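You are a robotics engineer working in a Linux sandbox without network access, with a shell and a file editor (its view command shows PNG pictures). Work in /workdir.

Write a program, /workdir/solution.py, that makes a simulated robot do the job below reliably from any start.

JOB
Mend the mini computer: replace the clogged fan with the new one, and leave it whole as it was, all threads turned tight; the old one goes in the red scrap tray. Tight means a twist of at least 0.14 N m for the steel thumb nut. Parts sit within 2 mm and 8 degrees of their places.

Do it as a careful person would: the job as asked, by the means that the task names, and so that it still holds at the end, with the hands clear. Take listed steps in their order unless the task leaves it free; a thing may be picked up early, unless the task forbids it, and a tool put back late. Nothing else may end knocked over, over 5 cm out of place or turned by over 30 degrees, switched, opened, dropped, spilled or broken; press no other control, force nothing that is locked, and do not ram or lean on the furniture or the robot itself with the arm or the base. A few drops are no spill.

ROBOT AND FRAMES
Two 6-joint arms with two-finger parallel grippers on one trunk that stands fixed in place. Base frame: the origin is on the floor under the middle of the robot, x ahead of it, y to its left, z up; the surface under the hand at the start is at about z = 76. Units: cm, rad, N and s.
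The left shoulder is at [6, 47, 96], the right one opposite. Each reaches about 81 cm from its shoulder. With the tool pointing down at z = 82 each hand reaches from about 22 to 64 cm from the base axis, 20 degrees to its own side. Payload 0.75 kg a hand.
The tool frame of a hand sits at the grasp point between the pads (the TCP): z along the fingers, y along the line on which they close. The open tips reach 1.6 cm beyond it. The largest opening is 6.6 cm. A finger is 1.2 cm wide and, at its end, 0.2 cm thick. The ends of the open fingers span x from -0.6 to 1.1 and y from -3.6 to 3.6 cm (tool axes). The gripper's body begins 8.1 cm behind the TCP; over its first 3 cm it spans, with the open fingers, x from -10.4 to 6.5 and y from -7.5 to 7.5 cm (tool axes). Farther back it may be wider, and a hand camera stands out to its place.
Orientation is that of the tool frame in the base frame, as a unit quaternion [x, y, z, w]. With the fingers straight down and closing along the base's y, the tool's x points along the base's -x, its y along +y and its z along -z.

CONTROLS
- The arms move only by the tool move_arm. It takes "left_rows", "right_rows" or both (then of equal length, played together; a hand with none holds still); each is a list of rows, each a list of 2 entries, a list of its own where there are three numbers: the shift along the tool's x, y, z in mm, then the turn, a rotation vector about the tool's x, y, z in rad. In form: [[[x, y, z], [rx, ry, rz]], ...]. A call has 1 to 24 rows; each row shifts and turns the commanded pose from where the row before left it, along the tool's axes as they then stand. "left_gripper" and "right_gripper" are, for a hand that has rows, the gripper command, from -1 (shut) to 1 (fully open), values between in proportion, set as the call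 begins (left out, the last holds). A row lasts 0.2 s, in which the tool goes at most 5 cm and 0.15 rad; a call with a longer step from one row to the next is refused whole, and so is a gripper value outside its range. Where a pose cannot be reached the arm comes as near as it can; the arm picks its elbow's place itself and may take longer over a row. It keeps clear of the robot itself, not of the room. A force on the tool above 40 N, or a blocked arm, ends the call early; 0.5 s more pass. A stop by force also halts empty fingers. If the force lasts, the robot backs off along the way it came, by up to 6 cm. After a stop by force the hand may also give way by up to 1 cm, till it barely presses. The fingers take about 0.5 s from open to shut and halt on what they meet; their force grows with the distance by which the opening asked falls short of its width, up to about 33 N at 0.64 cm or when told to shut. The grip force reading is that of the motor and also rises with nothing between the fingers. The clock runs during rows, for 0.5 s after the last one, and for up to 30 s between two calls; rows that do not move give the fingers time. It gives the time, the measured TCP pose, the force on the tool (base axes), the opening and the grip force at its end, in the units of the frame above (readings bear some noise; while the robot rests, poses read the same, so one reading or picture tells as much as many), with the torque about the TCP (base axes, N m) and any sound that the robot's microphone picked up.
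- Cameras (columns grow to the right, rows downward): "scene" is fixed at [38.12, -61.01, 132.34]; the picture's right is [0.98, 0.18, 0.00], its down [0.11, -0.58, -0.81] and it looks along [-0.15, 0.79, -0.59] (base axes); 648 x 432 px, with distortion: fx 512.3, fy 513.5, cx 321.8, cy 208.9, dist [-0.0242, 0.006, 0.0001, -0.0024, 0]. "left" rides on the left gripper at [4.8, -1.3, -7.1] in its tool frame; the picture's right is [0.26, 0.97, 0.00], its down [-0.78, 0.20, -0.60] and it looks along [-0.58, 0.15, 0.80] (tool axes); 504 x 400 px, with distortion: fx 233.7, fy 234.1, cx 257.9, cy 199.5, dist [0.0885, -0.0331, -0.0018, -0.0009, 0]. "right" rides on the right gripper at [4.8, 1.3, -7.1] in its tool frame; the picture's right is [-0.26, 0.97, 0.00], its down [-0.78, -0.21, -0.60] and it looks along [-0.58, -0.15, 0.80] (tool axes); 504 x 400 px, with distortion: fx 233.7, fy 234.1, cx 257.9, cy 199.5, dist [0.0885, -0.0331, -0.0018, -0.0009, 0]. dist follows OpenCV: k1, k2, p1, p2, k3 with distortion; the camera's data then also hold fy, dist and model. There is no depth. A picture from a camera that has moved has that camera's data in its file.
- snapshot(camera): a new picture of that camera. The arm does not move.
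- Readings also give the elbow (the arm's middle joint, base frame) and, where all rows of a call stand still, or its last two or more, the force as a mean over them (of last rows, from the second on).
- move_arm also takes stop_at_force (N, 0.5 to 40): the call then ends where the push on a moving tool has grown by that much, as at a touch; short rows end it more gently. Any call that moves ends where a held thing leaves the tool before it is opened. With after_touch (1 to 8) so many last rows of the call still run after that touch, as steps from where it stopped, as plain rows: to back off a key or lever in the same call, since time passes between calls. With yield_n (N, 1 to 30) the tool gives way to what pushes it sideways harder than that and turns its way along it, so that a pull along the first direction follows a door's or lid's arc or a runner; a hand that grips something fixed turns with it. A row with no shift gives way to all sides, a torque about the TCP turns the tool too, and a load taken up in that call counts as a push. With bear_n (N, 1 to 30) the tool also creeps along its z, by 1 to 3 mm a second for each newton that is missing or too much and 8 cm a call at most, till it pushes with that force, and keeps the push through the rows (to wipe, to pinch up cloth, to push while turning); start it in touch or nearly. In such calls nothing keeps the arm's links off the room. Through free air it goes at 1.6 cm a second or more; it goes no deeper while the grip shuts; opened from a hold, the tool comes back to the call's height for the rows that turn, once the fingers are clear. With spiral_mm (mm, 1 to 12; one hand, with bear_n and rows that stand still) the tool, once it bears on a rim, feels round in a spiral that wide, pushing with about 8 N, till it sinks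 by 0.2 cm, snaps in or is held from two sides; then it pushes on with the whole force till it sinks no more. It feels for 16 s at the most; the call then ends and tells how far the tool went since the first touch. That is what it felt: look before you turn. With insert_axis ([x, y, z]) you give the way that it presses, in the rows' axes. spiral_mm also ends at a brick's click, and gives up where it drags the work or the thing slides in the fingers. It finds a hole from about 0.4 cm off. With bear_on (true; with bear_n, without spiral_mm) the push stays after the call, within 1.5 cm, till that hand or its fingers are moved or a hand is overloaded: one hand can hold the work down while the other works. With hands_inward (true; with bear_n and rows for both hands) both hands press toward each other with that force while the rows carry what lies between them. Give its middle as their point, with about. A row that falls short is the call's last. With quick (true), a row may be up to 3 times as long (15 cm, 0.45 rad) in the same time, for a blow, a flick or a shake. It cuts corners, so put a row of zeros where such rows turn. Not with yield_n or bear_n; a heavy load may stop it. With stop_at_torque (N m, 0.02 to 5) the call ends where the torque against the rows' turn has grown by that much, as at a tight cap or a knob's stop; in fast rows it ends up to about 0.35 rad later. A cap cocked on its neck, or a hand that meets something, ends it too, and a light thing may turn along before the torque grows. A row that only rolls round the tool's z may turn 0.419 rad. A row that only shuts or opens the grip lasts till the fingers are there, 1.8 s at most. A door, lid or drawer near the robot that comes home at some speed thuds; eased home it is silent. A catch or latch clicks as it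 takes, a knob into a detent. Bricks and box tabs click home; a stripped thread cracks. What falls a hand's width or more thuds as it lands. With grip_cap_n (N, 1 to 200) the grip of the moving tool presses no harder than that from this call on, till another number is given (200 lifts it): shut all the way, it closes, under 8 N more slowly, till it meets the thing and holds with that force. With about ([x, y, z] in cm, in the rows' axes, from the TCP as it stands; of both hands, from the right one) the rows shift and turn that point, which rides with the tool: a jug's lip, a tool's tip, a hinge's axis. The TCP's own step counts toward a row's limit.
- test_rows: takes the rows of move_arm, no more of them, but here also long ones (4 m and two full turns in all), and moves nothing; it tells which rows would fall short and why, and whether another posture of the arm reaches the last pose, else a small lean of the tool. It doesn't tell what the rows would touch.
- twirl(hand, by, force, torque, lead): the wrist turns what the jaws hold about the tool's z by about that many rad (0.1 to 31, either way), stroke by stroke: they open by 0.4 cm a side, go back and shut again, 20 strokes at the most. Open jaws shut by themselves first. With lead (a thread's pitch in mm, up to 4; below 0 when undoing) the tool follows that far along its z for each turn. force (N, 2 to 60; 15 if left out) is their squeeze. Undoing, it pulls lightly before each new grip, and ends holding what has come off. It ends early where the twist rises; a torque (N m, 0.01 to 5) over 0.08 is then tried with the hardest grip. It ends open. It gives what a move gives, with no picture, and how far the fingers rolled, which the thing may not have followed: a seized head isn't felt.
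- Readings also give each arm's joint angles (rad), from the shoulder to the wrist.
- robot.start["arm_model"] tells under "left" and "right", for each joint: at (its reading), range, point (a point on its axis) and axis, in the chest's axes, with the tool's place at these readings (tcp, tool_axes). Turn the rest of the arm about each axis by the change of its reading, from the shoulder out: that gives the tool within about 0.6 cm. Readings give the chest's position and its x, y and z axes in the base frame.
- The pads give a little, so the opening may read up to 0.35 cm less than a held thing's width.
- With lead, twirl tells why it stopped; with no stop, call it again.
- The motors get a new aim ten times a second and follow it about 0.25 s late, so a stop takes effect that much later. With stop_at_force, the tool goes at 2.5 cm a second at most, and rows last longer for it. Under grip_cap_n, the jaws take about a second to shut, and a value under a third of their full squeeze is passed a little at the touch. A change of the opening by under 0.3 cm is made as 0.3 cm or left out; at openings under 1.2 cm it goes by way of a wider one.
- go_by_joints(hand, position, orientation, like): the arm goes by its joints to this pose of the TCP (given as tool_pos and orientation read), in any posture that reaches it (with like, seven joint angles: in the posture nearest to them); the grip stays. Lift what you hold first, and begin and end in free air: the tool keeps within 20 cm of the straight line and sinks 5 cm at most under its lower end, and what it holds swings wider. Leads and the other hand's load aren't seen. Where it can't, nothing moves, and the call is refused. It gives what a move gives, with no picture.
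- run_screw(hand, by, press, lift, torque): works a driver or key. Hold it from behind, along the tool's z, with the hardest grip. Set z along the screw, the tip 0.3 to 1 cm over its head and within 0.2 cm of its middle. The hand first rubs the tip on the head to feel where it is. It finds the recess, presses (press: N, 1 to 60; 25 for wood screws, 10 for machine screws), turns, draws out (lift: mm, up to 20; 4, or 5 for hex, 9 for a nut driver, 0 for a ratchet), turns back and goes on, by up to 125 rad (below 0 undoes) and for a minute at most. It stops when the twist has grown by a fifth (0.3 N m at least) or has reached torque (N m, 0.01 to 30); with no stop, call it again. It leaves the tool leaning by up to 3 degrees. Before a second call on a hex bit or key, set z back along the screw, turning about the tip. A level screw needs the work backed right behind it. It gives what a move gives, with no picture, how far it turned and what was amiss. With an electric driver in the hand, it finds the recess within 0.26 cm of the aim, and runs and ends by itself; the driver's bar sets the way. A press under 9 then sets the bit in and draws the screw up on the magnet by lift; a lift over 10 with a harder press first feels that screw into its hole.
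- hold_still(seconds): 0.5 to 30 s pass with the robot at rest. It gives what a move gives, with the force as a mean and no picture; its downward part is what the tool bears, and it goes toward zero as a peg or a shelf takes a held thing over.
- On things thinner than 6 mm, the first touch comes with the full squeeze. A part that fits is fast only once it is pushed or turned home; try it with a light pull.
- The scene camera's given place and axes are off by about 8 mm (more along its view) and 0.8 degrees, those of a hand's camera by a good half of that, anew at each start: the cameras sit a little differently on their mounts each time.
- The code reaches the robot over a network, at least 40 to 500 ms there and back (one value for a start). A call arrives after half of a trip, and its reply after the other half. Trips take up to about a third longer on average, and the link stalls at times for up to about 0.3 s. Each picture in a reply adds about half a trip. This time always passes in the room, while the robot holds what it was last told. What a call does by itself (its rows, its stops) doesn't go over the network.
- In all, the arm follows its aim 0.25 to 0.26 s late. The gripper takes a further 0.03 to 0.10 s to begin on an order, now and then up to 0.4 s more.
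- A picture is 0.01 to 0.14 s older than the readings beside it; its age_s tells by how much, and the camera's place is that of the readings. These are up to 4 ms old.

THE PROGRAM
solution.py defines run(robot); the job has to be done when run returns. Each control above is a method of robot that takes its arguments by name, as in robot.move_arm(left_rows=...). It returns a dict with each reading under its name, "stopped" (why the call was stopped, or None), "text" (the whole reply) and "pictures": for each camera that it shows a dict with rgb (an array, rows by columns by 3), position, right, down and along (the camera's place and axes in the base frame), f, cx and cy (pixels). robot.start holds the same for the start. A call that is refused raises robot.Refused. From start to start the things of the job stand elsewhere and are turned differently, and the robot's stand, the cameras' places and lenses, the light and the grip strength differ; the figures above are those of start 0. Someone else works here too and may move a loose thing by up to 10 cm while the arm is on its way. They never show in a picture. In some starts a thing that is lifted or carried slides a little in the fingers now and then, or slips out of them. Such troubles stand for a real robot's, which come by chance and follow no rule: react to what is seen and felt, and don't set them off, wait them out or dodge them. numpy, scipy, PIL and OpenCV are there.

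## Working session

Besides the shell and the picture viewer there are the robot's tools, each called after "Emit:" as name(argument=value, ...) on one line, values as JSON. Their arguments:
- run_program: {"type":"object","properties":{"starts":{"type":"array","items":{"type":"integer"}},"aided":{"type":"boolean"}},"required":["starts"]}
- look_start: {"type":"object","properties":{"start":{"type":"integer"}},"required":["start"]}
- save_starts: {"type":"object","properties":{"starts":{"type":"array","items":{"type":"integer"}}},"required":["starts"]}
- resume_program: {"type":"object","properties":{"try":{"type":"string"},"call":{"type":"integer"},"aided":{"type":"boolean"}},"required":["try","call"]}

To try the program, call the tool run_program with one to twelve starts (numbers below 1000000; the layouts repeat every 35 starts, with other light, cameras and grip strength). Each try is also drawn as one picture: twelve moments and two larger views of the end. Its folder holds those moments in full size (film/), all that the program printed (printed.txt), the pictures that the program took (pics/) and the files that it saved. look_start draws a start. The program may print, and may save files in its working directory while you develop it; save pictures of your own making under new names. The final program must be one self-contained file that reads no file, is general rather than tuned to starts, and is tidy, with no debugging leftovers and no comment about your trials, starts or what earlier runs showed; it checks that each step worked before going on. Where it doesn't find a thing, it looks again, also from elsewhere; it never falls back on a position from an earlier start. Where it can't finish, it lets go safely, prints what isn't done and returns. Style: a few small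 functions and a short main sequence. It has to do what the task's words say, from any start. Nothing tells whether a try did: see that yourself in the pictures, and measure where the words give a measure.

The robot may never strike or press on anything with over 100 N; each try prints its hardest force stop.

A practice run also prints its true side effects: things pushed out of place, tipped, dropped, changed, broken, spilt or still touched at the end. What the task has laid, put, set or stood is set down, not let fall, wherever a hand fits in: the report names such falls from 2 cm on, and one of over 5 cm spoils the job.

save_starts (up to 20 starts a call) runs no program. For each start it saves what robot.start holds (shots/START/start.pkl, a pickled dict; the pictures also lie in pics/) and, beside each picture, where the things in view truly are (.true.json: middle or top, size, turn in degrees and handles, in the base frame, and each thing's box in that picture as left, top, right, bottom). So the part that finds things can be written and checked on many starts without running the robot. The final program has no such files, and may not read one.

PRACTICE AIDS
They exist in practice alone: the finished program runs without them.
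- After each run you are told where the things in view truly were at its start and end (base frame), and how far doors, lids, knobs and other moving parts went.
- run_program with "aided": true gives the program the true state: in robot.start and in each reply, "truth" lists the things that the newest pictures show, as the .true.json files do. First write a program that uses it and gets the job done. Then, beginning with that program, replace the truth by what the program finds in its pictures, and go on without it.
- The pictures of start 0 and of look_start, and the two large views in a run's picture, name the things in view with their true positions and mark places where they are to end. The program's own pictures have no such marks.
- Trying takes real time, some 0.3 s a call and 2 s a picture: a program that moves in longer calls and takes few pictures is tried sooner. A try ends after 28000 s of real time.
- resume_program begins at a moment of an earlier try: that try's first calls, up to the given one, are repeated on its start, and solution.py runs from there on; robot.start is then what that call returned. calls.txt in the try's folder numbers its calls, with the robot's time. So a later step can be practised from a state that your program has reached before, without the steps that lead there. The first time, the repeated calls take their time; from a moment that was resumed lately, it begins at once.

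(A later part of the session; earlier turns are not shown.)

```bash
cd /workdir; ls runs; cat runs/006*/printed.txt
```

```text
002_start1
004_start0
005_start0
006_start0
006_start18
006_start26
006_start4
   3.4 right to [ 32. -25. 100.] err mm [-1.  -2.2  3.9] dq [-254. -560.  710.    1. -163. -250.] eq [ -7.2 -19.8   9.5   7.   -5.4  -4.7] band [[1, -16, -8, -2, -5, -2], [3, 10, 4, 2, 1, 2]]
   6.7 left to [42.2 22.8 92. ] err mm [ 0.7 -0.  -0.7] dq [-113.  225.  186.   -1. -419. -111.] eq [-2.   0.5  1.6  2.6 -5.8 -2.5] band [[-3, -30, -8, -4, -5, -3], [3, 10, 10, 2, 1, 2]]
  23.4 right to [38. -8. 90.] err mm [0.3 0.2 2.9] dq [ 189.  644. -580.   -7.  -48.  186.] eq [ 0.  -3.9 -3.1 -0.7  3.6  0.9] band [[1, -16, -6, -1, -5, -2], [3, 13, 4, 2, -2, 1]]
  39.9 right to [ 32. -25. 100.] err mm [0.3 0.9 0.5] dq [-182. -620.  573.   -1.   53. -182.] eq [-2.5 -3.   1.9  7.  -7.  -4.7] band [[3, -14, -6, -6, -5, 2], [3, 13, 3, 2, 3, 1]]
  44.3 left to [44.2 10.8 90. ] err mm [ 1.  -0.1  2.3] dq [ 171.  337. -489.   -3.  158.  -38.] eq [ 0.6  1.  -9.5 -5.   7.9  3.8] band [[-3, -30, -1, 0, -5, -6], [3, 9, 10, 2, -5, 2]]
  46.7 left to [44.2 10.8 90. ] err mm [ 0.1 -0.4  0.4] dq [-1. -1.  9.  5. -8. -4.] eq [ 0.6 -0.6 -0.3 -0.4 -1.3 -5.4] band [[-3, -30, -1, 0, -4, -2], [3, 9, 10, 2, -5, 2]]
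  49.6 left to [44.2 10.8 86. ] err mm [ 0.1 -0.8 -1.7] dq [  -1.   41.   65.    0. -104.    5.] eq [ 0.6  5.2 -3.7  1.1 -0.7 -0.7] band [[-3, -30, -1, 0, -4, -2], [3, 5, 13, 2, -5, 2]]
  52.0 left to [44.2 10.8 86. ] err mm [-1.3  0.5 -4.4] dq [-1. -5.  4. -1.  1.  1.] eq [ 0.6  3.6  8.6  1.1 -8.3 -0.7] band [[-3, -32, -1, -1, -4, -2], [3, 5, 7, 2, -5, 2]]
  54.4 left to [44.5 10.8 86. ] err mm [ 0.8 -1.7  1.8] dq [ -5.   5. -24.  -1.  15.  -3.] eq [ 1.4 -3.1 -0.7 -0.4 -6.1  1.7] band [[-4, -32, -1, 0, -4, -3], [3, 8, 7, 2, 0, 2]]
  56.8 left to [44.8 10.8 86. ] err mm [ 0.1  1.7 -0.7] dq [ -5.  12. -15.   0.  13.  -6.] eq [-2.4  0.7  1.1 -0.4  3.7 -2.1] band [[-2, -32, -2, 0, -4, -2], [3, 7, 7, 2, -3, 2]]
  59.4 left to [44.5 10.8 86. ] err mm [ 1.1  0.5 -3.4] dq [  6.  -9.  14.   0. -11.   6.] eq [-3.2  7.6 -2.2  2.7 -3.  -1.4] band [[-2, -37, -2, 0, -1, -2], [5, 7, 8, 2, -3, 3]]
  61.8 left to [44.2 10.8 86. ] err mm [-1.  -0.5  0.2] dq [  7. -16.  17.  -3.  -4.   5.] eq [ 2.1 -1.   1.  -0.4  0.9  3.9] band [[-2, -37, -2, 0, -2, -2], [3, 7, 7, 2, -3, 1]]
  64.2 left to [44.2 11.1 86. ] err mm [-0.1  0.1 -2.1] dq [-6. -7. 13.  0. -7. -8.] eq [ 0.2  3.7  0.5 -0.4 -1.8  0.4] band [[-2, -39, -2, 0, -1, -2], [3, 7, 7, 2, -3, 1]]
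  66.6 left to [44.2 11.4 86. ] err mm [ 0.4 -0.   1.3] dq [ -4. -11.  13.   0.  -4.  -5.] eq [-0.3 -0.9 -2.7 -0.4  3.   1.5] band [[-2, -39, -2, 0, -3, -3], [3, 7, 9, 2, -3, 1]]
  69.0 left to [44.2 11.1 86. ] err mm [-0.1  0.1  1.1] dq [  4.   9. -11.   0.   3.   3.] eq [ 0.2 -2.4  0.5 -0.4  1.2  0.4] band [[-2, -39, -2, 0, -3, -3], [3, 9, 9, 2, -4, 0]]
  71.5 left to [44.2 10.8 86. ] err mm [ 1.2  0.7 -1.3] dq [  4.  10. -15.   0.   5.   4.] eq [-2.5  3.6 -2.1 -0.4 -0.7  2.4] band [[-2, -39, -1, 0, -3, -3], [5, 6, 9, 2, -3, -1]]
  74.1 left to [41.2 10.8 86. ] err mm [-0.   0.4  1. ] dq [ 43. -80. 141.   0. -62.  38.] eq [-0.4 -2.8  1.4 -0.5  0.8 -4.7] band [[-2, -37, -1, 0, -3, -3], [5, 6, 8, 2, -3, 2]]
  76.8 left to [44.2 10.8 86. ] err mm [ 1.4  0.5 -0.1] dq [ -40.   79. -141.    0.   62.  -36.] eq [-2.5  2.1 -3.7 -0.4  0.9 -2.2] band [[0, -37, 2, 0, -3, -2], [5, 5, 8, 2, -4, 2]]
  79.3 left to [44.2 13.8 86. ] err mm [-0.6 -0.2 -0.3] dq [-41. -75. 136.   0. -60. -41.] eq [ 0.7  0.9 -0.6  1.1  2.1 -0.6] band [[-1, -37, 2, 0, -5, -1], [5, 5, 8, 2, -4, 2]]
  82.0 left to [44.2 10.8 86. ] err mm [-0.9  0.1  0.5] dq [  42.   72. -131.   -1.   57.   44.] eq [ 0.6 -4.   5.6  1.1 -2.2  2.4] band [[-1, -37, -2, -1, -5, -1], [5, 8, 8, 2, -2, 1]]
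  84.7 left to [44.2  7.8 86. ] err mm [-0.2 -0.3  0.2] dq [  39.   89. -164.   -1.   75.   37.] eq [ 0.7 -0.4 -0.  -0.4 -0.2 -0.6] band [[-1, -37, -2, -1, -5, -1], [4, 8, 8, 2, -2, 1]]
  87.2 left to [44.2 10.8 86. ] err mm [-0.3 -0.  -0.6] dq [-40. -85. 159.   0. -73. -39.] eq [ 0.6  0.6  1.  -0.4 -0.7  2.4] band [[-1, -38, -2, -1, -4, -3], [4, 8, 8, 2, -2, 1]]
  89.8 left to [46.2 10.8 86. ] err mm [-0.5 -0.5  0.5] dq [ -26.   58. -109.    0.   50.  -28.] eq [ 1.5 -2.3  2.8 -0.4 -2.6  1.7] band [[-2, -38, -4, -1, -4, -4], [4, 9, 8, 2, 0, 1]]
  92.2 left to [44.2 10.8 86. ] err mm [ 0.1 -0.4  0.3] dq [ 24. -56. 105.   0. -47.  24.] eq [ 0.6  0.6 -2.1 -0.4  0.9 -3.8] band [[-2, -38, -4, -1, -5, -4], [4, 9, 9, 2, 0, 4]]
  95.1 left to [44.2 10.8 86. ] err mm [-0.1 -0.2 -0.2] dq [ -1.  -1.   2.   1.  -1. 504.] eq [ 0.6 -0.8  2.3 -0.7 -3.3  2.5] band [[-2, -38, -4, -1, -2, -4], [4, 9, 8, 2, 0, 2]]
  98.1 left to [44.2 10.8 86. ] err mm [-0.3 -0.3  0.7] dq [ -1.   1.  -2.   1.   3. 497.] eq [ 0.6 -0.7 -1.   0.7  1.7 -3.5] band [[-2, -38, -3, -1, -2, -4], [4, 9, 8, 2, -2, 4]]
 101.4 left to [44.2 10.8 86. ] err mm [-0.2 -0.4  0.2] dq [ -1.   1.   1.  -1.  -2. 574.] eq [ 0.6 -0.6  0.4  0.8 -0.8  3.2] band [[-2, -38, -3, -1, -2, -4], [4, 9, 7, 2, -2, 2]]
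 104.7 left to [44.2 10.8 86. ] err mm [ 0.  -0.3  0.7] dq [ -0.   1.  -0.  -1.   0. 627.] eq [ 0.5 -0.6 -1.2 -0.3  1.1 -4.2] band [[-2, -38, -3, 0, -2, -4], [4, 9, 7, 2, -2, 5]]
 107.8 left to [44.2 10.8 86. ] err mm [0.1 0.1 0.7] dq [  -1.    1.    1.    1.   -1. -626.] eq [ 0.6 -0.6 -1.2 -2.2  2.2  0.1] band [[-2, -38, -3, 0, -2, -4], [4, 9, 8, 2, -2, 5]]
 111.8 left to [44.2 10.8 86. ] err mm [-0.6 -0.1  0.2] dq [   -1.     1.     1.     2.    -1. -1070.] eq [ 0.6 -0.8  0.7  0.8  1.3  1. ] band [[-2, -38, -3, 0, -3, -5], [4, 9, 7, 2, -2, 5]]
 114.9 left to [44.2 10.8 86. ] err mm [-0.  -0.3 -0.5] dq [  -1.    1.   -1.   -1.   -1. -501.] eq [ 0.6  2.1 -2.1 -0.4  0.9 -2.2] band [[-2, -38, -2, 0, -3, -3], [4, 8, 7, 2, -2, 5]]
 117.8 left to [44.2 10.8 86. ] err mm [-0.8  0.3  0.5] dq [  -1.   -2.    2.    0.   -1. -498.] eq [ 0.6 -4.1  5.7 -0.  -2.4  0.6] band [[-2, -35, -2, 0, -3, -4], [4, 8, 3, 2, -2, 5]]
 120.8 left to [44.2 10.8 86. ] err mm [ 0.2  0.2 -0.1] dq [  -1.    4.   -6.   -0.    2. -500.] eq [ 0.5  2.  -3.4 -2.7  3.8  1.9] band [[-2, -35, 1, 0, -3, -5], [4, 7, 3, 2, -4, 5]]
 124.0 left to [44.2 10.8 86. ] err mm [-0.5  0.3  0.5] dq [  -0.   -2.    3.    2.   -4. -572.] eq [ 0.4 -4.1  5.7 -0.8 -3.5 -2. ] band [[-2, -32, 1, 0, 0, -3], [4, 7, -1, 2, -4, 5]]
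 128.0 left to [44.2 10.8 86. ] err mm [ 0.1 -0.1 -0.6] dq [  -1.    4.   -6.    2.    4. 1072.] eq [ 0.6  0.5  1.1 -1.6 -2.4  0.6] band [[-2, -32, 0, 0, 0, -3], [4, 6, -1, 3, -3, 5]]
 130.9 left to [44.2 10.8 86. ] err mm [ 0.4 -0.3 -0.1] dq [ -1.  -1.  -1.   2.   2. 499.] eq [ 0.6  0.6 -0.6 -2.  -2.2  3.9] band [[-2, -32, 1, 0, 0, -3], [4, 6, -1, 4, -1, 2]]
 133.5 left to [44.2 10.8 88. ] err mm [-1.1  0.3 -3.1] dq [ -1. -23. -29.   2.  53.  -4.] eq [ 0.6  1.1  8.8  1.1 -7.4 -2.3] band [[-2, -33, -5, 0, 0, -2], [4, 6, -1, 3, 4, 2]]
 135.8 left to [44.2 10.8 86. ] err mm [ 1.3 -1.2  2.6] dq [ -1.  21.  21.  -1. -44.   2.] eq [  0.6   2.1 -12.9  -2.    8.6  -2.2] band [[-2, -33, -5, 1, -6, -2], [4, 5, 8, 3, 4, 3]]
 138.3 left to [44.2 10.8 84.5] err mm [ 0.2 -0.9  0.8] dq [ -1.  17.  31.   2. -45.   2.] eq [ 0.6  0.3 -3.4  1.1  0.9  2.4] band [[-2, -33, -5, 1, -6, -2], [4, 5, 10, 3, 4, 2]]
 140.6 left to [44.2 10.8 86. ] err mm [-0.2 -0.1 -2.1] dq [ -1. -19. -15.  -1.  36.  -2.] eq [ 0.6  5.2 -2.1 -0.4  0.9  2.4] band [[-2, -37, -4, 2, -6, -4], [4, 5, 10, 3, 3, 2]]
   2.8 right to [ 32. -25. 100.] err mm [-0.5 -0.4  2.2] dq [-225. -438.  632.    1. -206. -224.] eq [ -4.  -12.7   7.4   7.2  -9.1  -6.1] band [[-1, -21, -8, -2, -3, -1], [3, 10, 6, 2, 1, 2]]
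   6.2 left to [42.4 22.7 92. ] err mm [ 2.  -1.7  0.2] dq [-280.  255.  187.    0. -453. -279.] eq [-1.1  3.8 -6.4  4.2 -4.  -6.2] band [[-3, -30, -4, -2, -6, -1], [3, 7, 11, 2, 1, 2]]
  17.5 right to [38. -8. 90.] err mm [-0.9  1.   3.8] dq [ 185.  636. -578.   -7.  -44.  188.] eq [ 1.7 -8.9  2.4  2.4 -1.7 -5. ] band [[-1, -21, -10, -3, -3, -1], [2, 16, 6, 2, 2, 5]]
  28.5 right to [ 32. -25. 100.] err mm [ 0.1 -0.4  0.8] dq [-183. -615.  576.   -1.   46. -184.] eq [-2.4 -3.5  1.2  2.6 -1.4 -4.5] band [[0, -19, -10, -5, -3, 2], [2, 16, 5, 2, 3, 5]]
  32.3 left to [44.4 10.7 90. ] err mm [-1.8 -0.1  0.7] dq [ 167.  335. -495.   -1.  167.   69.] eq [ 2.1 -3.7  4.4  1.1  1.9  1.9] band [[-3, -30, -7, -3, -6, -1], [2, 10, 11, 2, 0, 1]]
  34.0 left to [44.4 10.7 90. ] err mm [ 0.9 -0.5 -0.6] dq [-2.  4. -4. -1. -2. -2.] eq [-1.   5.5 -7.9  1.1  3.5 -1.1] band [[-3, -30, -1, -3, -9, 0], [2, 6, 11, 2, 0, 1]]
  35.7 left to [44.4 10.7 86. ] err mm [-0.8 -0.7  1.3] dq [   1.   34.   73.   -1. -109.    1.] eq [ 2.1 -3.4  1.8 -0.5 -0.4  2. ] band [[-3, -30, -1, -3, -8, 0], [0, 8, 10, 2, 0, -1]]
  37.2 left to [44.4 10.7 86. ] err mm [-0.1  0.5 -0.7] dq [-2.  3. -2.  0.  0. -2.] eq [-1.   1.2  0.3  1.   1.2 -1.1] band [[-2, -30, -1, -3, -8, 1], [0, 8, 10, 2, 0, -1]]
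  38.8 left to [44.7 10.7 86. ] err mm [-1.2  0.3 -0.5] dq [ -3.   7. -16.  -1.   6.  -3.] eq [ 1.4 -2.6  6.6 -0.5 -2.9  1.3] band [[-3, -30, -6, -3, -8, 0], [0, 9, 10, 2, 2, -1]]
  40.5 left to [45.  10.7 86. ] err mm [ 0.2 -0.5  0.1] dq [ -5.  11. -22.   0.  10.  -5.] eq [ 0.6  2.6 -5.2 -0.5  3.7  2. ] band [[-3, -30, -2, -3, -8, -1], [0, 8, 10, 2, -1, -1]]
  42.0 left to [44.7 10.7 86. ] err mm [ 0.8  0.2 -5.2] dq [  3. -11.  21.   0. -11.   2.] eq [-1.7 11.2 -2.6  1.1 -4.4 -0.3] band [[-3, -38, -2, -3, -5, -1], [1, 8, 12, 2, -1, -1]]
  43.5 left to [44.4 10.7 86. ] err mm [ 0.6  0.3 -1. ] dq [  6. -20.  18.  -1.  -3.   4.] eq [-1.   4.3 -4.3 -0.5  2.7 -1.1] band [[-3, -41, -2, -2, -7, -1], [2, 8, 15, 2, -1, 0]]
  45.1 left to [44.4 11.  86. ] err mm [-0.9 -0.2  1.3] dq [ -3. -12.  19.   0.  -9.  -3.] eq [ 1.6 -4.8  4.3 -0.5 -1.5 -1.5] band [[-4, -37, -2, -2, -6, 0], [2, 8, 12, 2, -1, 0]]
  46.6 left to [44.4 11.3 86. ] err mm [-0.2  0.9 -0.6] dq [-6. -3. 10.  0. -5. -3.] eq [-0.3 -0.2  2.4 -2.   0.4  1.1] band [[-4, -37, -2, -2, -6, -1], [2, 8, 10, 2, -1, 0]]
  48.2 left to [44.4 11.  86. ] err mm [-1.8 -0.5 -0.2] dq [  5.   8. -17.   2.   6.   3.] eq [ 1.6 -0.2  1.2  4.1  3.1 -1.5] band [[-4, -37, -3, -2, -6, -1], [1, 8, 10, -1, -3, 1]]
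  49.7 left to [44.4 10.7 86. ] err mm [ 0.   0.4 -1.9] dq [  3.   8. -16.  -4.   3.   6.] eq [-1.   4.3 -1.3  1.   1.2 -4.2] band [[-4, -37, -2, -3, -6, -1], [2, 5, 10, -1, -4, 4]]
  51.5 left to [41.4 10.7 86. ] err mm [1.2 0.2 1. ] dq [ 42. -82. 142.  -1. -65.  45.] eq [-1.7 -1.2 -1.3 -0.5 -1.   1.3] band [[-4, -37, -2, -3, -6, -1], [3, 5, 11, -1, -4, 3]]
  53.2 left to [44.4 10.7 86. ] err mm [0.1 0.3 1.3] dq [ -39.   79. -140.    0.   65.  -42.] eq [-1.  -3.4  1.8  1.  -0.4 -1.1] band [[-3, -37, -3, -3, -6, 0], [3, 7, 11, -1, -4, 3]]
  55.0 left to [44.4 13.7 86. ] err mm [-0.1  0.9  1.4] dq [-42. -70. 132.  -1. -60. -42.] eq [-1.  -5.5  4.9 -0.5 -1.4  1.9] band [[-3, -33, -3, -2, -5, -2], [3, 7, 8, -1, -4, 3]]
  56.7 left to [44.4 10.7 86. ] err mm [-1.5  0.   0.3] dq [  44.   79. -138.    0.   62.   41.] eq [ 2.1 -4.9  7.9 -0.5 -3.4  2. ] band [[-3, -33, -9, -2, -5, -2], [1, 11, 8, -1, -1, 2]]
  58.5 left to [44.4  7.7 86. ] err mm [-0.  -0.  -1.2] dq [  38.   92. -169.    1.   78.   38.] eq [ 0.8  3.5 -2.7 -2.   1.8 -0.9] band [[-3, -33, -7, -2, -5, -2], [1, 8, 8, -1, -2, 3]]
  60.3 left to [44.4 10.7 86. ] err mm [ 0.  -1.  -1.8] dq [-40. -90. 164.   2. -76. -39.] eq [ 2.1  5.8 -4.3 -2.  -0.4  2. ] band [[-4, -37, -7, -2, -4, -3], [1, 8, 11, 1, -2, 3]]
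  62.1 left to [46.4 10.7 86. ] err mm [-0.9 -0.4  0.7] dq [ -27.   53. -105.    2.   51.  -27.] eq [ 1.3 -2.7  2.5  1.1 -0.3 -1.9] band [[-5, -37, -9, -2, -4, -2], [1, 10, 11, 0, -2, 3]]
  63.6 left to [44.4 10.7 86. ] err mm [-0.2  0.6 -0.4] dq [ 24. -56. 107.  -1. -50.  27.] eq [-1.  -1.9  4.9  1.  -3.4 -2.6] band [[-5, -35, -9, -3, -2, -2], [1, 10, 7, 0, -2, 4]]
  65.8 left to [44.4 10.7 86. ] err mm [ 1.8 -0.8 -0.4] dq [  1.   2.  -5.  -1.   3. 503.] eq [ -1.    7.4 -12.2  -0.8   4.6   2.2] band [[-5, -35, 0, -3, -2, -2], [2, 5, 7, 0, -6, 3]]
  67.9 left to [44.4 10.7 86. ] err mm [-1.3 -0.5  0.5] dq [  1.  -8.  12.   1.  -5. 498.] eq [ 2.1 -1.7  1.4  0.7  2.  -2.3] band [[-5, -34, 0, -3, -3, -2], [1, 5, 6, 0, -6, 5]]
  70.3 left to [44.4 10.7 86. ] err mm [0.6 0.3 0.5] dq [ -2.   2.  -1.  -1.  -3. 572.] eq [-1.  -1.5  1.2 -0.7 -2.   2.9] band [[-4, -34, -1, -3, -2, -2], [1, 5, 6, 0, -6, 3]]
  72.6 left to [44.4 10.7 86. ] err mm [ 1.4 -0.1  0.5] dq [  1.   1.  -1.   0.   2. 627.] eq [-1.  -1.5  1.  -1.8 -6.3  0.1] band [[-4, -34, -2, -3, -2, -2], [1, 6, 6, 0, -2, 2]]
  75.0 left to [44.4 10.7 86. ] err mm [-0.1  0.6 -0.3] dq [   1.    2.   -1.    2.    7. -630.] eq [-1.   1.5 -1.9  0.8  4.1  2.9] band [[-4, -34, 0, -3, -2, -4], [2, 5, 6, -1, -4, 2]]
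  78.1 left to [44.4 10.7 86. ] err mm [-1.  -0.8  0. ] dq [    1.    -1.     1.    -1.    -3. -1073.] eq [ 2.1 -1.8  3.1  0.8 -3.1 -0.9] band [[-4, -33, 0, -3, 1, -3], [1, 5, 4, -1, -4, 2]]
  80.3 left to [44.4 10.7 86. ] err mm [0.  0.8 0.5] dq [  -2.    2.   -3.   -1.    3. -499.] eq [-1.  -1.9  1.8 -0.5  1.2  5. ] band [[-3, -33, -2, -3, 1, -7], [1, 6, 4, -1, -6, 2]]
  82.4 left to [44.4 10.7 86. ] err mm [0.2 0.6 1.4] dq [   1.    2.   -2.    0.   -1. -505.] eq [-1.  -1.9 -1.2 -0.1  4.  -1.3] band [[-3, -33, -1, -3, -2, -6], [1, 7, 4, -1, -6, 2]]
  84.6 left to [44.4 10.7 86. ] err mm [0.4 0.4 1.4] dq [   1.    2.    1.   -0.   -4. -498.] eq [-1.1 -1.9 -1.2  0.3  2.6 -3.1] band [[-3, -33, -1, -3, -4, -3], [2, 9, 5, -1, -6, 2]]
  86.9 left to [44.4 10.7 86. ] err mm [ 0.5  0.2 -1. ] dq [   1.    2.    1.   -1.   -3. -567.] eq [-1.2  4.3 -4.3  0.7  2.9 -2.4] band [[-3, -33, -1, -3, -5, -2], [3, 5, 7, -1, -6, 2]]
  90.1 left to [44.4 10.7 86. ] err mm [-0.4 -1.1 -0.7] dq [   1.   -4.    4.    0.   -3. 1072.] eq [ 2.   1.1  0.4 -0.1 -3.6 -1.3] band [[-3, -33, -1, -3, -3, -2], [1, 5, 7, -1, -6, 3]]
  92.2 left to [44.4 10.7 86. ] err mm [ 1.   0.3 -0.7] dq [ -2.  -1.  -0.   0.   3. 501.] eq [-1.   1.2  0.3 -2.  -3.4  2. ] band [[-2, -34, -1, -3, -3, -2], [1, 5, 7, -1, -3, 2]]
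  94.0 left to [44.4 10.7 88. ] err mm [ 0.4  0.8 -2.7] dq [  1. -23. -30.   2.  55.  -2.] eq [-1.   1.4  6.9 -2.  -8.7  2. ] band [[-2, -35, -6, -3, -3, -3], [2, 5, 7, 0, 3, 2]]
  95.5 left to [44.4 10.7 86. ] err mm [ 0.1 -1.4  3.1] dq [  1.  20.  23.   2. -43.  -2.] eq [ 2.1 -3.4 -4.3 -0.5  2.7 -2.6] band [[-2, -35, -6, -3, -4, -1], [0, 8, 10, 0, 3, 2]]
  97.0 left to [44.4 10.7 84.5] err mm [-0.9 -0.6  1.4] dq [ -2.  22.  23.   0. -40.   3.] eq [ 2.1 -1.9 -1.2 -0.5  4.2  2. ] band [[-4, -35, -6, -3, -7, -1], [0, 9, 11, 0, 3, 1]]
  98.6 left to [44.4 10.7 86. ] err mm [ 1.1 -0.2 -1. ] dq [ -2. -17. -17.   0.  33.  -2.] eq [-1.   4.3 -4.3 -0.5 -0.4 -1.1] band [[-3, -38, -3, -3, -7, -1], [0, 9, 11, 0, 3, 1]]
   3.3 right to [ 32. -25. 100.] err mm [-1.3 -1.8  2. ] dq [-353. -353.  784.    0. -440. -352.] eq [ -5.9 -15.4  10.9   7.2  -6.6 -11.2] band [[0, -19, -8, -2, -4, 3], [3, 10, 3, 2, 1, 2]]
   5.6 left to [35.8 25.3 92. ] err mm [-0.6 -0.5 -0.3] dq [  25.  132.  161.    1. -305.   27.] eq [ 2.4 -0.5  1.7 -0.5 -1.7 -1.1] band [[-4, -30, -8, -2, -8, -5], [1, 10, 10, 2, 1, 3]]
  18.2 right to [38. -8. 90.] err mm [-1.8  0.8  5.6] dq [ 187.  639. -581.   -7.  -47.  193.] eq [  2.9 -11.9   1.5   2.5   3.9   0.7] band [[0, -19, -9, -3, -4, 3], [1, 18, 3, 2, -2, 2]]
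  31.2 right to [ 32. -25. 100.] err mm [1.2 0.2 0.6] dq [-184. -613.  567.   -3.   54. -182.] eq [-4.3 -3.2  1.7  4.1 -8.1 -2. ] band [[3, -17, -9, -6, -4, 4], [1, 18, 2, 2, 4, 2]]
  35.2 left to [37.8 13.3 90. ] err mm [-0.1  1.5  0.1] dq [ 184.  318. -399.    0.   87. -390.] eq [-0.1 -3.4  5.1 -4.8 -0.8  3. ] band [[-4, -30, -12, -2, -8, -7], [1, 13, 10, 2, 2, 3]]
  37.0 left to [37.8 13.3 90. ] err mm [ 1.4 -0.5  0.6] dq [ 0.  3. -5.  5.  1. -3.] eq [-0.1  1.2 -4.1 -3.3 -0.8  1.5] band [[-4, -30, -9, -2, -8, -8], [1, 12, 10, 4, 2, 3]]
  39.2 left to [37.8 13.3 86. ] err mm [ 0.5  1.1 -1.7] dq [   0.   53.   58.    3. -107.   -2.] eq [-1.7  3.5  0.4 -1.7  0.  -1.5] band [[-4, -30, -9, -2, -8, -7], [1, 9, 10, 6, 2, 3]]
  41.1 left to [37.8 13.3 86. ] err mm [ 1.   1.2 -0.3] dq [ 2. -4. -0.  2. -0.  2.] eq [-3.2  0.5  0.4 -0.2  0.  -1.5] band [[-4, -30, -9, -2, -8, -7], [4, 9, 10, 6, 2, 4]]
  42.9 left to [38.1 13.3 86. ] err mm [2.7 0.3 0.8] dq [ -1.   6. -11.   0.   4.  -3.] eq [-4.6  3.5 -8.9 -0.2  4.7 -1.5] band [[-1, -30, -3, -2, -8, -6], [4, 7, 10, 6, -2, 4]]
  44.7 left to [38.4 13.3 86. ] err mm [0.7 0.1 0. ] dq [-0.  3. -2.  0. -0. -3.] eq [ 0.  -1.2  2.  -3.3 -4.5  0.1] band [[-1, -30, -4, -2, -8, -6], [4, 8, 10, 6, -2, 4]]
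  46.5 left to [38.1 13.3 86. ] err mm [-0.1 -0.  -0.7] dq [ 5. -5.  9.  3. -0.  5.] eq [ 1.5  0.4  1.9 -3.3 -3.   6.2] band [[-1, -31, -4, -2, -8, -6], [3, 8, 8, 8, -2, 0]]
  48.3 left to [37.8 13.3 86. ] err mm [ 1.2 -0.5 -0.9] dq [ 3. -7.  9.  3. -2. -2.] eq [-1.7  3.5 -2.7  1.3 -3.  -6.1] band [[-1, -33, -4, -2, -6, -1], [4, 8, 10, 7, -2, 0]]
  50.1 left to [37.8 13.6 86. ] err mm [-0.3  0.3 -0.2] dq [ -3. -10.  14.  -1.  -2.   2.] eq [ 1.3 -2.2  4.5 -3.3 -4.4  2.9] band [[-2, -32, -4, 0, -3, -1], [4, 8, 7, 7, -2, -3]]
  52.0 left to [37.8 13.9 86. ] err mm [-0.4  0.3  0.6] dq [-6. -4.  7.  3. -0. -7.] eq [-0.4 -1.9  1.   1.3  1.8 -1.8] band [[-1, -30, -4, 0, -3, 0], [4, 8, 6, 6, -2, -3]]
  53.8 left to [37.8 13.6 86. ] err mm [-0.6 -0.4 -1.2] dq [  5.   8. -12.  -1.   3.   6.] eq [ 2.8  0.8  2.9 -3.3 -4.4  6. ] band [[-1, -30, -6, 3, -3, 0], [2, 7, 6, 6, 1, -7]]
  55.6 left to [37.8 13.3 86. ] err mm [0.4 0.1 0.7] dq [  2.   6. -14.   3.   9.  -2.] eq [-0.1 -2.6  1.9 -1.7 -3.   1.5] band [[-1, -30, -7, 3, -3, -1], [2, 9, 6, 7, 4, -7]]
  57.6 left to [34.8 13.3 86. ] err mm [ 0.  -0.2  0.4] dq [ 49. -56.  99.   2. -39.  48.] eq [-0.3 -0.6 -0.5  1.3  0.5 -1.7] band [[-1, -30, -7, 3, -3, -1], [2, 9, 7, 6, 4, -6]]
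  59.7 left to [37.8 13.3 86. ] err mm [-0.4  0.6  0.7] dq [ -49.   59. -100.   -1.   41.  -48.] eq [-0.1 -2.6  1.9 -0.2  1.6 -1.5] band [[-1, -30, -9, 3, -3, 0], [2, 11, 7, 6, 2, -6]]
  61.7 left to [37.8 16.3 86. ] err mm [ 0.4  0.9 -0.2] dq [-46. -60. 105.   0. -46. -45.] eq [-2.6  0.1  0.8  1.4 -0.  -4. ] band [[1, -30, -9, 3, -3, 3], [2, 11, 6, 6, 2, -6]]
  63.8 left to [37.8 13.3 86. ] err mm [ 0.2  0.6 -2.4] dq [  49.   62. -108.   -1.   44.   51.] eq [-1.7  5.1  0.4  1.3 -1.5 -3.1] band [[1, -30, -9, 2, -3, 3], [3, 7, 6, 6, 3, -3]]
  65.8 left to [37.8 10.3 86. ] err mm [ 0.8 -0.7  2.1] dq [  44.   63. -120.   -1.   53.   45.] eq [ 0.4 -2.1 -3.9 -1.8  2.3 -2.5] band [[1, -30, -6, 3, -3, 3], [3, 9, 6, 6, 2, -2]]
  67.8 left to [37.8 13.3 86. ] err mm [ 0.5 -0.4 -1.6] dq [-43. -66. 124.   2. -54. -40.] eq [-0.1  5.1 -2.7 -0.2 -1.5 -1.5] band [[1, -33, -6, 3, -2, 4], [3, 9, 8, 6, 2, -2]]
  69.6 left to [39.8 13.3 86. ] err mm [-0.3 -1.9  0.8] dq [-30.  37. -71.   0.  33. -29.] eq [  2.7   4.1 -10.    1.4   8.4   1.3] band [[-1, -33, 1, 3, -2, 3], [3, 6, 8, 6, -4, -2]]
  71.4 left to [37.8 13.3 86. ] err mm [ 1.1 -0.6  0.3] dq [ 28. -46.  84.  -1. -40.  29.] eq [-0.1  3.5 -7.3 -1.7  4.6  1.5] band [[-1, -36, 1, 4, -5, 3], [3, 6, 13, 6, -4, -3]]
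  73.8 left to [37.8 13.3 86. ] err mm [0.3 0.5 1. ] dq [  0.  -4.   7.   2.  -5. 498.] eq [-1.6 -4.1  3.4  0.9 -2.8  0.3] band [[-1, -33, 1, 4, -3, 3], [3, 6, 11, 5, -4, -3]]
  76.2 left to [37.8 13.3 86. ] err mm [-0.5  0.4 -1.1] dq [  2.   4.  -3.  -1.   2. 500.] eq [-0.   0.5  3.3  0.7 -2.5 -1. ] band [[-1, -33, -1, 4, -3, 3], [3, 6, 11, 5, -2, -2]]
  78.8 left to [37.8 13.3 86. ] err mm [-0.3 -0.3 -0.3] dq [  0.  -1.  -3.  -1.   2. 571.] eq [-0.   0.6  0.1  2.2 -0.4 -1.9] band [[-1, -33, -1, 4, -3, 3], [3, 6, 11, 5, -3, -1]]
  81.4 left to [37.8 13.3 86. ] err mm [-0.5 -0.1 -0.7] dq [  0.  -1.   0.  -3.  -0. 632.] eq [-0.1  0.7  1.5  2.5 -1.5 -1.5] band [[-1, -33, -1, 3, -3, 3], [3, 6, 11, 5, -3, 0]]
  84.0 left to [37.8 13.3 86. ] err mm [ 0.3 -0.1 -0. ] dq [   0.   -1.   -2.   -2.    2. -629.] eq [-0.  -0.9  1.6 -0.9 -3.5  5.8] band [[-1, -33, -2, 3, -3, -1], [3, 6, 11, 5, 0, 0]]
  87.4 left to [37.8 13.3 86. ] err mm [-0.   0.2 -0.3] dq [    0.     1.    -2.     1.     4. -1076.] eq [-0.1  0.5  0.3 -0.6  0.2  1.8] band [[-1, -33, -2, 3, -3, -3], [3, 5, 11, 5, 0, 0]]
  89.9 left to [37.8 13.3 86. ] err mm [-0.6 -0.1  0.4] dq [   0.   -0.   -0.    0.   -0. -502.] eq [-0.1 -1.1  0.4  2.9  1.6 -1.5] band [[-1, -33, -2, 3, -3, -1], [3, 5, 11, 5, 0, 0]]
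  92.3 left to [37.8 13.3 86. ] err mm [-0.1  0.6 -0. ] dq [   0.    1.   -0.   -3.   -2. -498.] eq [-0.2 -1.   1.9 -1.3  0.1  4.3] band [[-1, -33, -2, 4, -3, -4], [3, 6, 11, 5, 0, 0]]
  94.8 left to [37.8 13.3 86. ] err mm [-0.5  0.5 -0.7] dq [   0.    1.   -2.    1.   -0. -504.] eq [-0.2  0.5  1.8  0.6  0.3 -0.6] band [[-1, -33, -3, 4, -3, -4], [3, 6, 11, 5, 0, 0]]
  97.4 left to [37.8 13.3 86. ] err mm [-0.1  0.   0.4] dq [   0.   -1.   -2.   -1.   -1. -569.] eq [-0.2 -0.9  0.1  0.9  0.7  6.2] band [[-1, -33, -3, 4, -3, -8], [3, 6, 11, 5, 0, 0]]
 101.0 left to [37.8 13.3 86. ] err mm [ 0.3  0.2 -0. ] dq [   0.    1.   -0.   -0.   -0. 1063.] eq [-0.2 -1.   1.9 -1.3 -3.   2.7] band [[-1, -33, -3, 4, -3, -8], [3, 6, 11, 5, 0, -2]]
 103.4 left to [37.8 13.3 86. ] err mm [-0.5  0.2 -0.3] dq [  0.   1.  -2.   2.   3. 497.] eq [-0.1  0.5  0.4  1.3  1.6 -1.5] band [[-1, -33, -2, 4, -3, -8], [3, 6, 11, 4, -1, -1]]
 105.4 left to [37.8 13.3 88. ] err mm [-0.7  0.5 -0. ] dq [  0. -29. -25.  -1.  52.   2.] eq [-0.1 -3.   5.   1.3 -2.7 -1.6] band [[-1, -31, -6, 3, -3, -8], [3, 6, 11, 4, 0, 0]]
 107.4 left to [37.8 13.3 86. ] err mm [-1.   0.8 -1.1] dq [  0.  32.  20.  -1. -51.   2.] eq [-0.1  0.5  3.4  1.3  0.  -3.1] band [[-1, -31, -6, 3, -3, -8], [3, 5, 8, 4, 0, 3]]
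 109.2 left to [37.8 13.3 84.5] err mm [-0.   0.2  1.4] dq [  0.  23.  12.  -1. -39.   3.] eq [-0.1 -3.1  0.3 -0.2  2.2  1.5] band [[-1, -31, -6, 3, -4, -8], [3, 8, 8, 4, 0, 2]]
 111.0 left to [37.8 13.3 86. ] err mm [-0.4  0.2  1. ] dq [  0. -20. -16.   0.  37.  -2.] eq [-0.1 -4.1  3.4  1.3 -1.5 -6.1] band [[-1, -28, -8, 3, -4, -4], [3, 8, 8, 4, 2, 2]]
   3.4 right to [ 32. -25. 100.] err mm [-2.4 -1.3  3.1] dq [-267. -637.  844.    0. -218. -268.] eq [ -2.6 -20.8  13.5   7.2  -8.6  -3.2] band [[-2, -15, -8, -2, -3, -3], [3, 10, 2, 2, 1, 2]]
   5.8 left to [38.5 25.7 92. ] err mm [-0.8  0.5 -1.4] dq [  58.  177.  149.   -1. -339.   58.] eq [ 1.8 -0.4  5.6 -3.5 -4.3  2.9] band [[-4, -30, -8, 0, -6, -5], [2, 10, 7, 2, 1, 0]]
  16.5 right to [38. -8. 90.] err mm [-0.5  1.7  3. ] dq [ 184.  645. -585.   -7.  -44.  185.] eq [ 3.2 -5.  -1.4 -0.6 -1.7  1. ] band [[-2, -15, -7, -1, -3, -3], [1, 14, 2, 2, 2, 1]]
  27.3 right to [ 32. -25. 100.] err mm [0.9 1.8 0.9] dq [-185. -619.  571.    0.   56. -179.] eq [-2.6 -0.9 -1.8  8.8 -7.1 -3.2] band [[0, -15, -7, -1, -3, 0], [1, 14, 3, 2, 7, 1]]
  31.0 left to [40.5 13.7 90. ] err mm [-0.5 -0.4 -1.7] dq [ 186.  309. -407.    2.  102.  150.] eq [ 2.9  5.3 -3.  -3.6  3.4  3.5] band [[-4, -30, -6, 0, -6, -5], [0, 7, 7, 5, -1, -2]]
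  32.5 left to [40.5 13.7 90. ] err mm [ 1.2 -0.3  0.8] dq [-3. -5.  3.  4. -3. -4.] eq [-1.7 -0.9 -1.5  1.  -2.8  2. ] band [[-3, -29, -6, 0, -4, -6], [0, 7, 8, 4, -1, -2]]
  34.4 left to [40.5 13.7 86. ] err mm [-0.   1.3  0.9] dq [   2.   52.   57.   -1. -104.   -2.] eq [-1.7 -4.5  4.5 -0.6 -0.5 -1. ] band [[-3, -29, -6, 1, -4, -5], [1, 10, 5, 4, -1, -2]]
  35.9 left to [40.5 13.7 86. ] err mm [-0.4  0.1 -0.4] dq [ 2.  5. -5.  1.  1.  1.] eq [ 1.3  0.1  1.4 -2.1 -0.5  0.5] band [[-3, -29, -7, 1, -4, -5], [0, 10, 5, 4, -1, -3]]
  37.3 left to [40.8 13.7 86. ] err mm [ 0.9  0.6 -0.4] dq [ -6.   7. -13.   2.   6.  -5.] eq [-2.   1.  -0.4 -0.6 -1.1 -4.4] band [[-1, -29, -7, 1, -4, -2], [0, 9, 5, 4, -1, -3]]
  38.8 left to [41.1 13.7 86. ] err mm [-0.7  0.3  0.4] dq [ -2.   6. -12.   1.   6.   0.] eq [ 0.7 -1.3  0.9 -0.5  2.9 -0.1] band [[-2, -29, -7, 1, -4, -2], [0, 10, 5, 4, -3, -3]]
  40.2 left to [40.8 13.7 86. ] err mm [ 2.5 -0.5 -0.1] dq [ 4. -6. 11.  1. -8.  4.] eq [-2.   5.6 -9.6 -2.1  2.  -2.8] band [[-2, -33, -7, 1, -5, -2], [1, 10, 12, 4, -3, -1]]
  41.7 left to [40.5 13.7 86. ] err mm [-0.2  1.5  0.9] dq [  6. -12.  22.   2.  -7.   7.] eq [-1.7 -4.5  4.5 -0.6  1.  -1. ] band [[-2, -30, -7, 1, -6, -2], [2, 10, 9, 5, -3, 0]]
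  43.2 left to [40.5 14.  86. ] err mm [ 0.4  0.3 -0.4] dq [-3. -2.  7.  1. -6. -4.] eq [-0.3  0.4  0.8 -2.1 -1.8 -1.1] band [[-2, -30, -7, 1, -5, -1], [2, 10, 8, 5, -3, 0]]
  44.6 left to [40.5 14.3 86. ] err mm [-0.4 -0.3  0.7] dq [-4. -7. 10.  2. -3. -3.] eq [ 1.2 -0.9 -1.2 -0.6  3.1  1.9] band [[-3, -30, -7, 1, -7, -3], [2, 10, 9, 5, -3, 0]]
  46.1 left to [40.5 14.  86. ] err mm [ 0.7 -0.6 -0.3] dq [  3.   7. -10.   1.   2.   3.] eq [ 1.2  1.9 -2.2 -3.6 -1.8  3.5] band [[-3, -30, -6, 1, -7, -3], [1, 9, 9, 5, -1, -3]]
  47.6 left to [40.5 13.7 86. ] err mm [-0.1  1.4  0.2] dq [ 3.  5. -9.  4.  7.  1.] eq [-1.7 -3.   4.5 -0.6 -0.5 -1. ] band [[-3, -30, -9, 1, -7, -3], [3, 11, 9, 5, -1, -2]]
  49.3 left to [37.5 13.7 86. ] err mm [0.6 0.7 0.7] dq [ 47. -61. 107.   1. -47.  46.] eq [-1.2 -1.7  0.2 -2.1  1.  -3.4] band [[-3, -29, -9, 1, -7, -3], [3, 11, 9, 5, -1, 1]]
  50.9 left to [40.5 13.7 86. ] err mm [-0.3 -0.8 -1.1] dq [ -44.   66. -112.    2.   47.  -42.] eq [ 1.3  3.2 -1.6  1.  -0.5 -1. ] band [[-3, -29, -8, 1, -7, -2], [3, 8, 9, 5, -1, 1]]
  52.6 left to [40.5 16.7 86. ] err mm [ 1.5 -1.3  1.4] dq [-48. -65. 109.  -1. -45. -46.] eq [ 0.8 -1.1 -3.3 -2.1 -3.8  0. ] band [[-4, -28, -8, 2, -5, -2], [3, 8, 11, 5, -1, 1]]
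  54.3 left to [40.5 13.7 86. ] err mm [ 0.2 -1.3  1.2] dq [  46.   63. -104.    2.   50.   47.] eq [ 1.3  0.1 -4.7  1.   2.5  2.1] band [[-4, -28, -4, 2, -5, -2], [3, 8, 11, 4, -2, -1]]
  56.0 left to [40.5 10.7 86. ] err mm [-0.9 -0.5 -0.5] dq [  42.   69. -118.   -1.   51.   41.] eq [ 2.7  0.4  1.  -2.1 -0.3  0.3] band [[-4, -28, -5, 4, -5, -2], [1, 8, 11, 4, -2, -1]]
  57.6 left to [40.5 13.7 86. ] err mm [ 0.   0.9 -2.3] dq [-46. -69. 121.   2. -53. -43.] eq [-1.7  3.2  3.   1.  -3.6  5.1] band [[-3, -30, -5, 4, -2, -6], [1, 8, 9, 3, -2, -1]]
  59.4 left to [42.5 13.7 86. ] err mm [-1.2  0.7  0.2] dq [-26.  43. -86.  -1.  40. -33.] eq [ 0.3 -2.   2.7  1.   3.4 -0.6] band [[-3, -30, -7, 3, -2, -5], [1, 9, 9, 3, -5, -1]]
  60.9 left to [40.5 13.7 86. ] err mm [0.3 1.  0.3] dq [ 28. -45.  80.  -1. -39.  29.] eq [-1.7 -1.4  1.4 -0.6  1.   0.5] band [[-3, -29, -7, 3, -3, -5], [2, 9, 8, 3, -5, -1]]
  62.9 left to [40.5 13.7 86. ] err mm [-0.8 -1.   0.3] dq [  2.   1.  -1.   1.  -2. 499.] eq [ 2.9 -1.2  1.  -0.8 -1.6 -5.4] band [[-3, -29, -8, 3, -2, -5], [-1, 10, 8, 3, -5, 2]]
  65.0 left to [40.5 13.7 86. ] err mm [ 0.5  1.2 -1.5] dq [ -3.   1.  -1.   1.   1. 505.] eq [-1.7  3.6 -0.9 -2.4  2.1  2.4] band [[-2, -29, -8, 3, -2, -5], [-1, 8, 8, 3, -6, 1]]
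  67.3 left to [40.5 13.7 86. ] err mm [ 0.3  0.6 -1.5] dq [  2.  -4.   1.   2.  -3. 568.] eq [-1.8  3.9 -1.4  0.9  1.2 -4.8] band [[-2, -31, -8, 3, -2, -5], [0, 8, 9, 2, -6, 4]]
  69.5 left to [40.5 13.7 86. ] err mm [ 0.  -1.1  1.4] dq [  2.  -4.   2.  -1.  -2. 635.] eq [ 1.1 -3.7  1.5  1.4 -4.6  2.9] band [[-2, -28, -8, 3, 1, -5], [-1, 8, 7, 2, -6, 2]]
  71.8 left to [40.5 13.7 86. ] err mm [ 0.8 -0.7  1.2] dq [  -1.    4.   -2.   -1.    5. -633.] eq [ 1.3  0.8 -6.  -3.7  4.2  4.4] band [[-2, -28, -3, 5, 1, -8], [-1, 7, 7, 2, -10, 2]]
  74.9 left to [40.5 13.7 86. ] err mm [ 0.3  1.  -0. ] dq [   -1.    -0.     5.     4.    -3. -1075.] eq [-1.7  0.3 -0.5 -0.8  3.1  2.3] band [[-1, -28, -3, 5, -1, -10], [-1, 7, 8, 2, -10, 2]]
  77.0 left to [40.5 13.7 86. ] err mm [ 0.3  1.4 -0. ] dq [   2.   -0.    0.    1.   -3. -502.] eq [-1.7  0.1 -0.1 -2.1  4.1 -2.5] band [[-1, -28, -3, 5, -3, -8], [0, 7, 8, 2, -10, 2]]
  79.0 left to [40.5 13.7 86. ] err mm [1.3 0.5 0.7] dq [   2.    0.   -0.    2.   -4. -497.] eq [-1.9 -1.6  0.2 -1.7 -2.4 -4.5] band [[-1, -28, -3, 5, -1, -5], [1, 7, 8, 3, -10, 2]]
  81.1 left to [40.5 13.7 86. ] err mm [ 0.2 -0.6  0.7] dq [   2.    2.   -0.    1.    2. -495.] eq [ 1.  -1.6  0.2 -1.3 -2.4  2.8] band [[-1, -28, -3, 5, -1, -7], [0, 7, 8, 4, -8, 2]]
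  83.4 left to [40.5 13.7 86. ] err mm [-0.5  0.2 -1.5] dq [  -1.    1.    0.    1.    2. -572.] eq [ 0.8  3.1 -0.  -0.8  1.   1.8] band [[-1, -28, -3, 5, -1, -8], [0, 5, 8, 4, -9, 2]]
  86.5 left to [40.5 13.7 86. ] err mm [ 0.1 -1.2  0.7] dq [  -1.   -3.   -0.    2.   -1. 1068.] eq [ 1.2 -1.6  0.2  1.4 -3.9  0.1] band [[-2, -26, -3, 5, -1, -8], [0, 5, 8, 2, -9, 2]]
  88.5 left to [40.5 13.7 86. ] err mm [-0.1 -0.7 -0. ] dq [ -1.   1.   0.  -1.   4. 500.] eq [ 1.3  0.1 -0.1 -0.6 -2.1  3.6] band [[-3, -26, -3, 6, -1, -8], [0, 5, 8, 2, -8, -1]]
  90.2 left to [40.5 13.7 88. ] err mm [-0.  -0.3 -3.1] dq [ -1. -27. -25.   1.  54.  -4.] eq [ 1.3  4.3  3.7 -2.1 -8.5 -2.6] band [[-4, -29, -6, 6, -1, -6], [0, 5, 8, 2, -2, -1]]
  91.6 left to [40.5 13.7 86. ] err mm [-0.6 -0.6  2.2] dq [ -1.  23.  22.   2. -44.   3.] eq [ 1.3 -4.5 -0.1  1.   2.5  3.6] band [[-5, -29, -6, 6, -3, -6], [0, 8, 8, 2, -2, -3]]
  93.1 left to [40.5 13.7 84.5] err mm [0.2 0.8 1.9] dq [ -1.  27.  16.  -1. -41.  -4.] eq [-1.7 -5.4  2.5  1.   0.8  0.5] band [[-3, -29, -6, 5, -4, -7], [0, 12, 6, 2, -2, -3]]
  94.6 left to [40.5 13.7 86. ] err mm [0.3 1.  0.3] dq [  2. -17. -18.  -1.  37.  -1.] eq [-1.7 -1.4  1.4 -0.6  1.  -1. ] band [[-3, -28, -7, 5, -4, -7], [1, 12, 6, 2, -3, -3]]
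```

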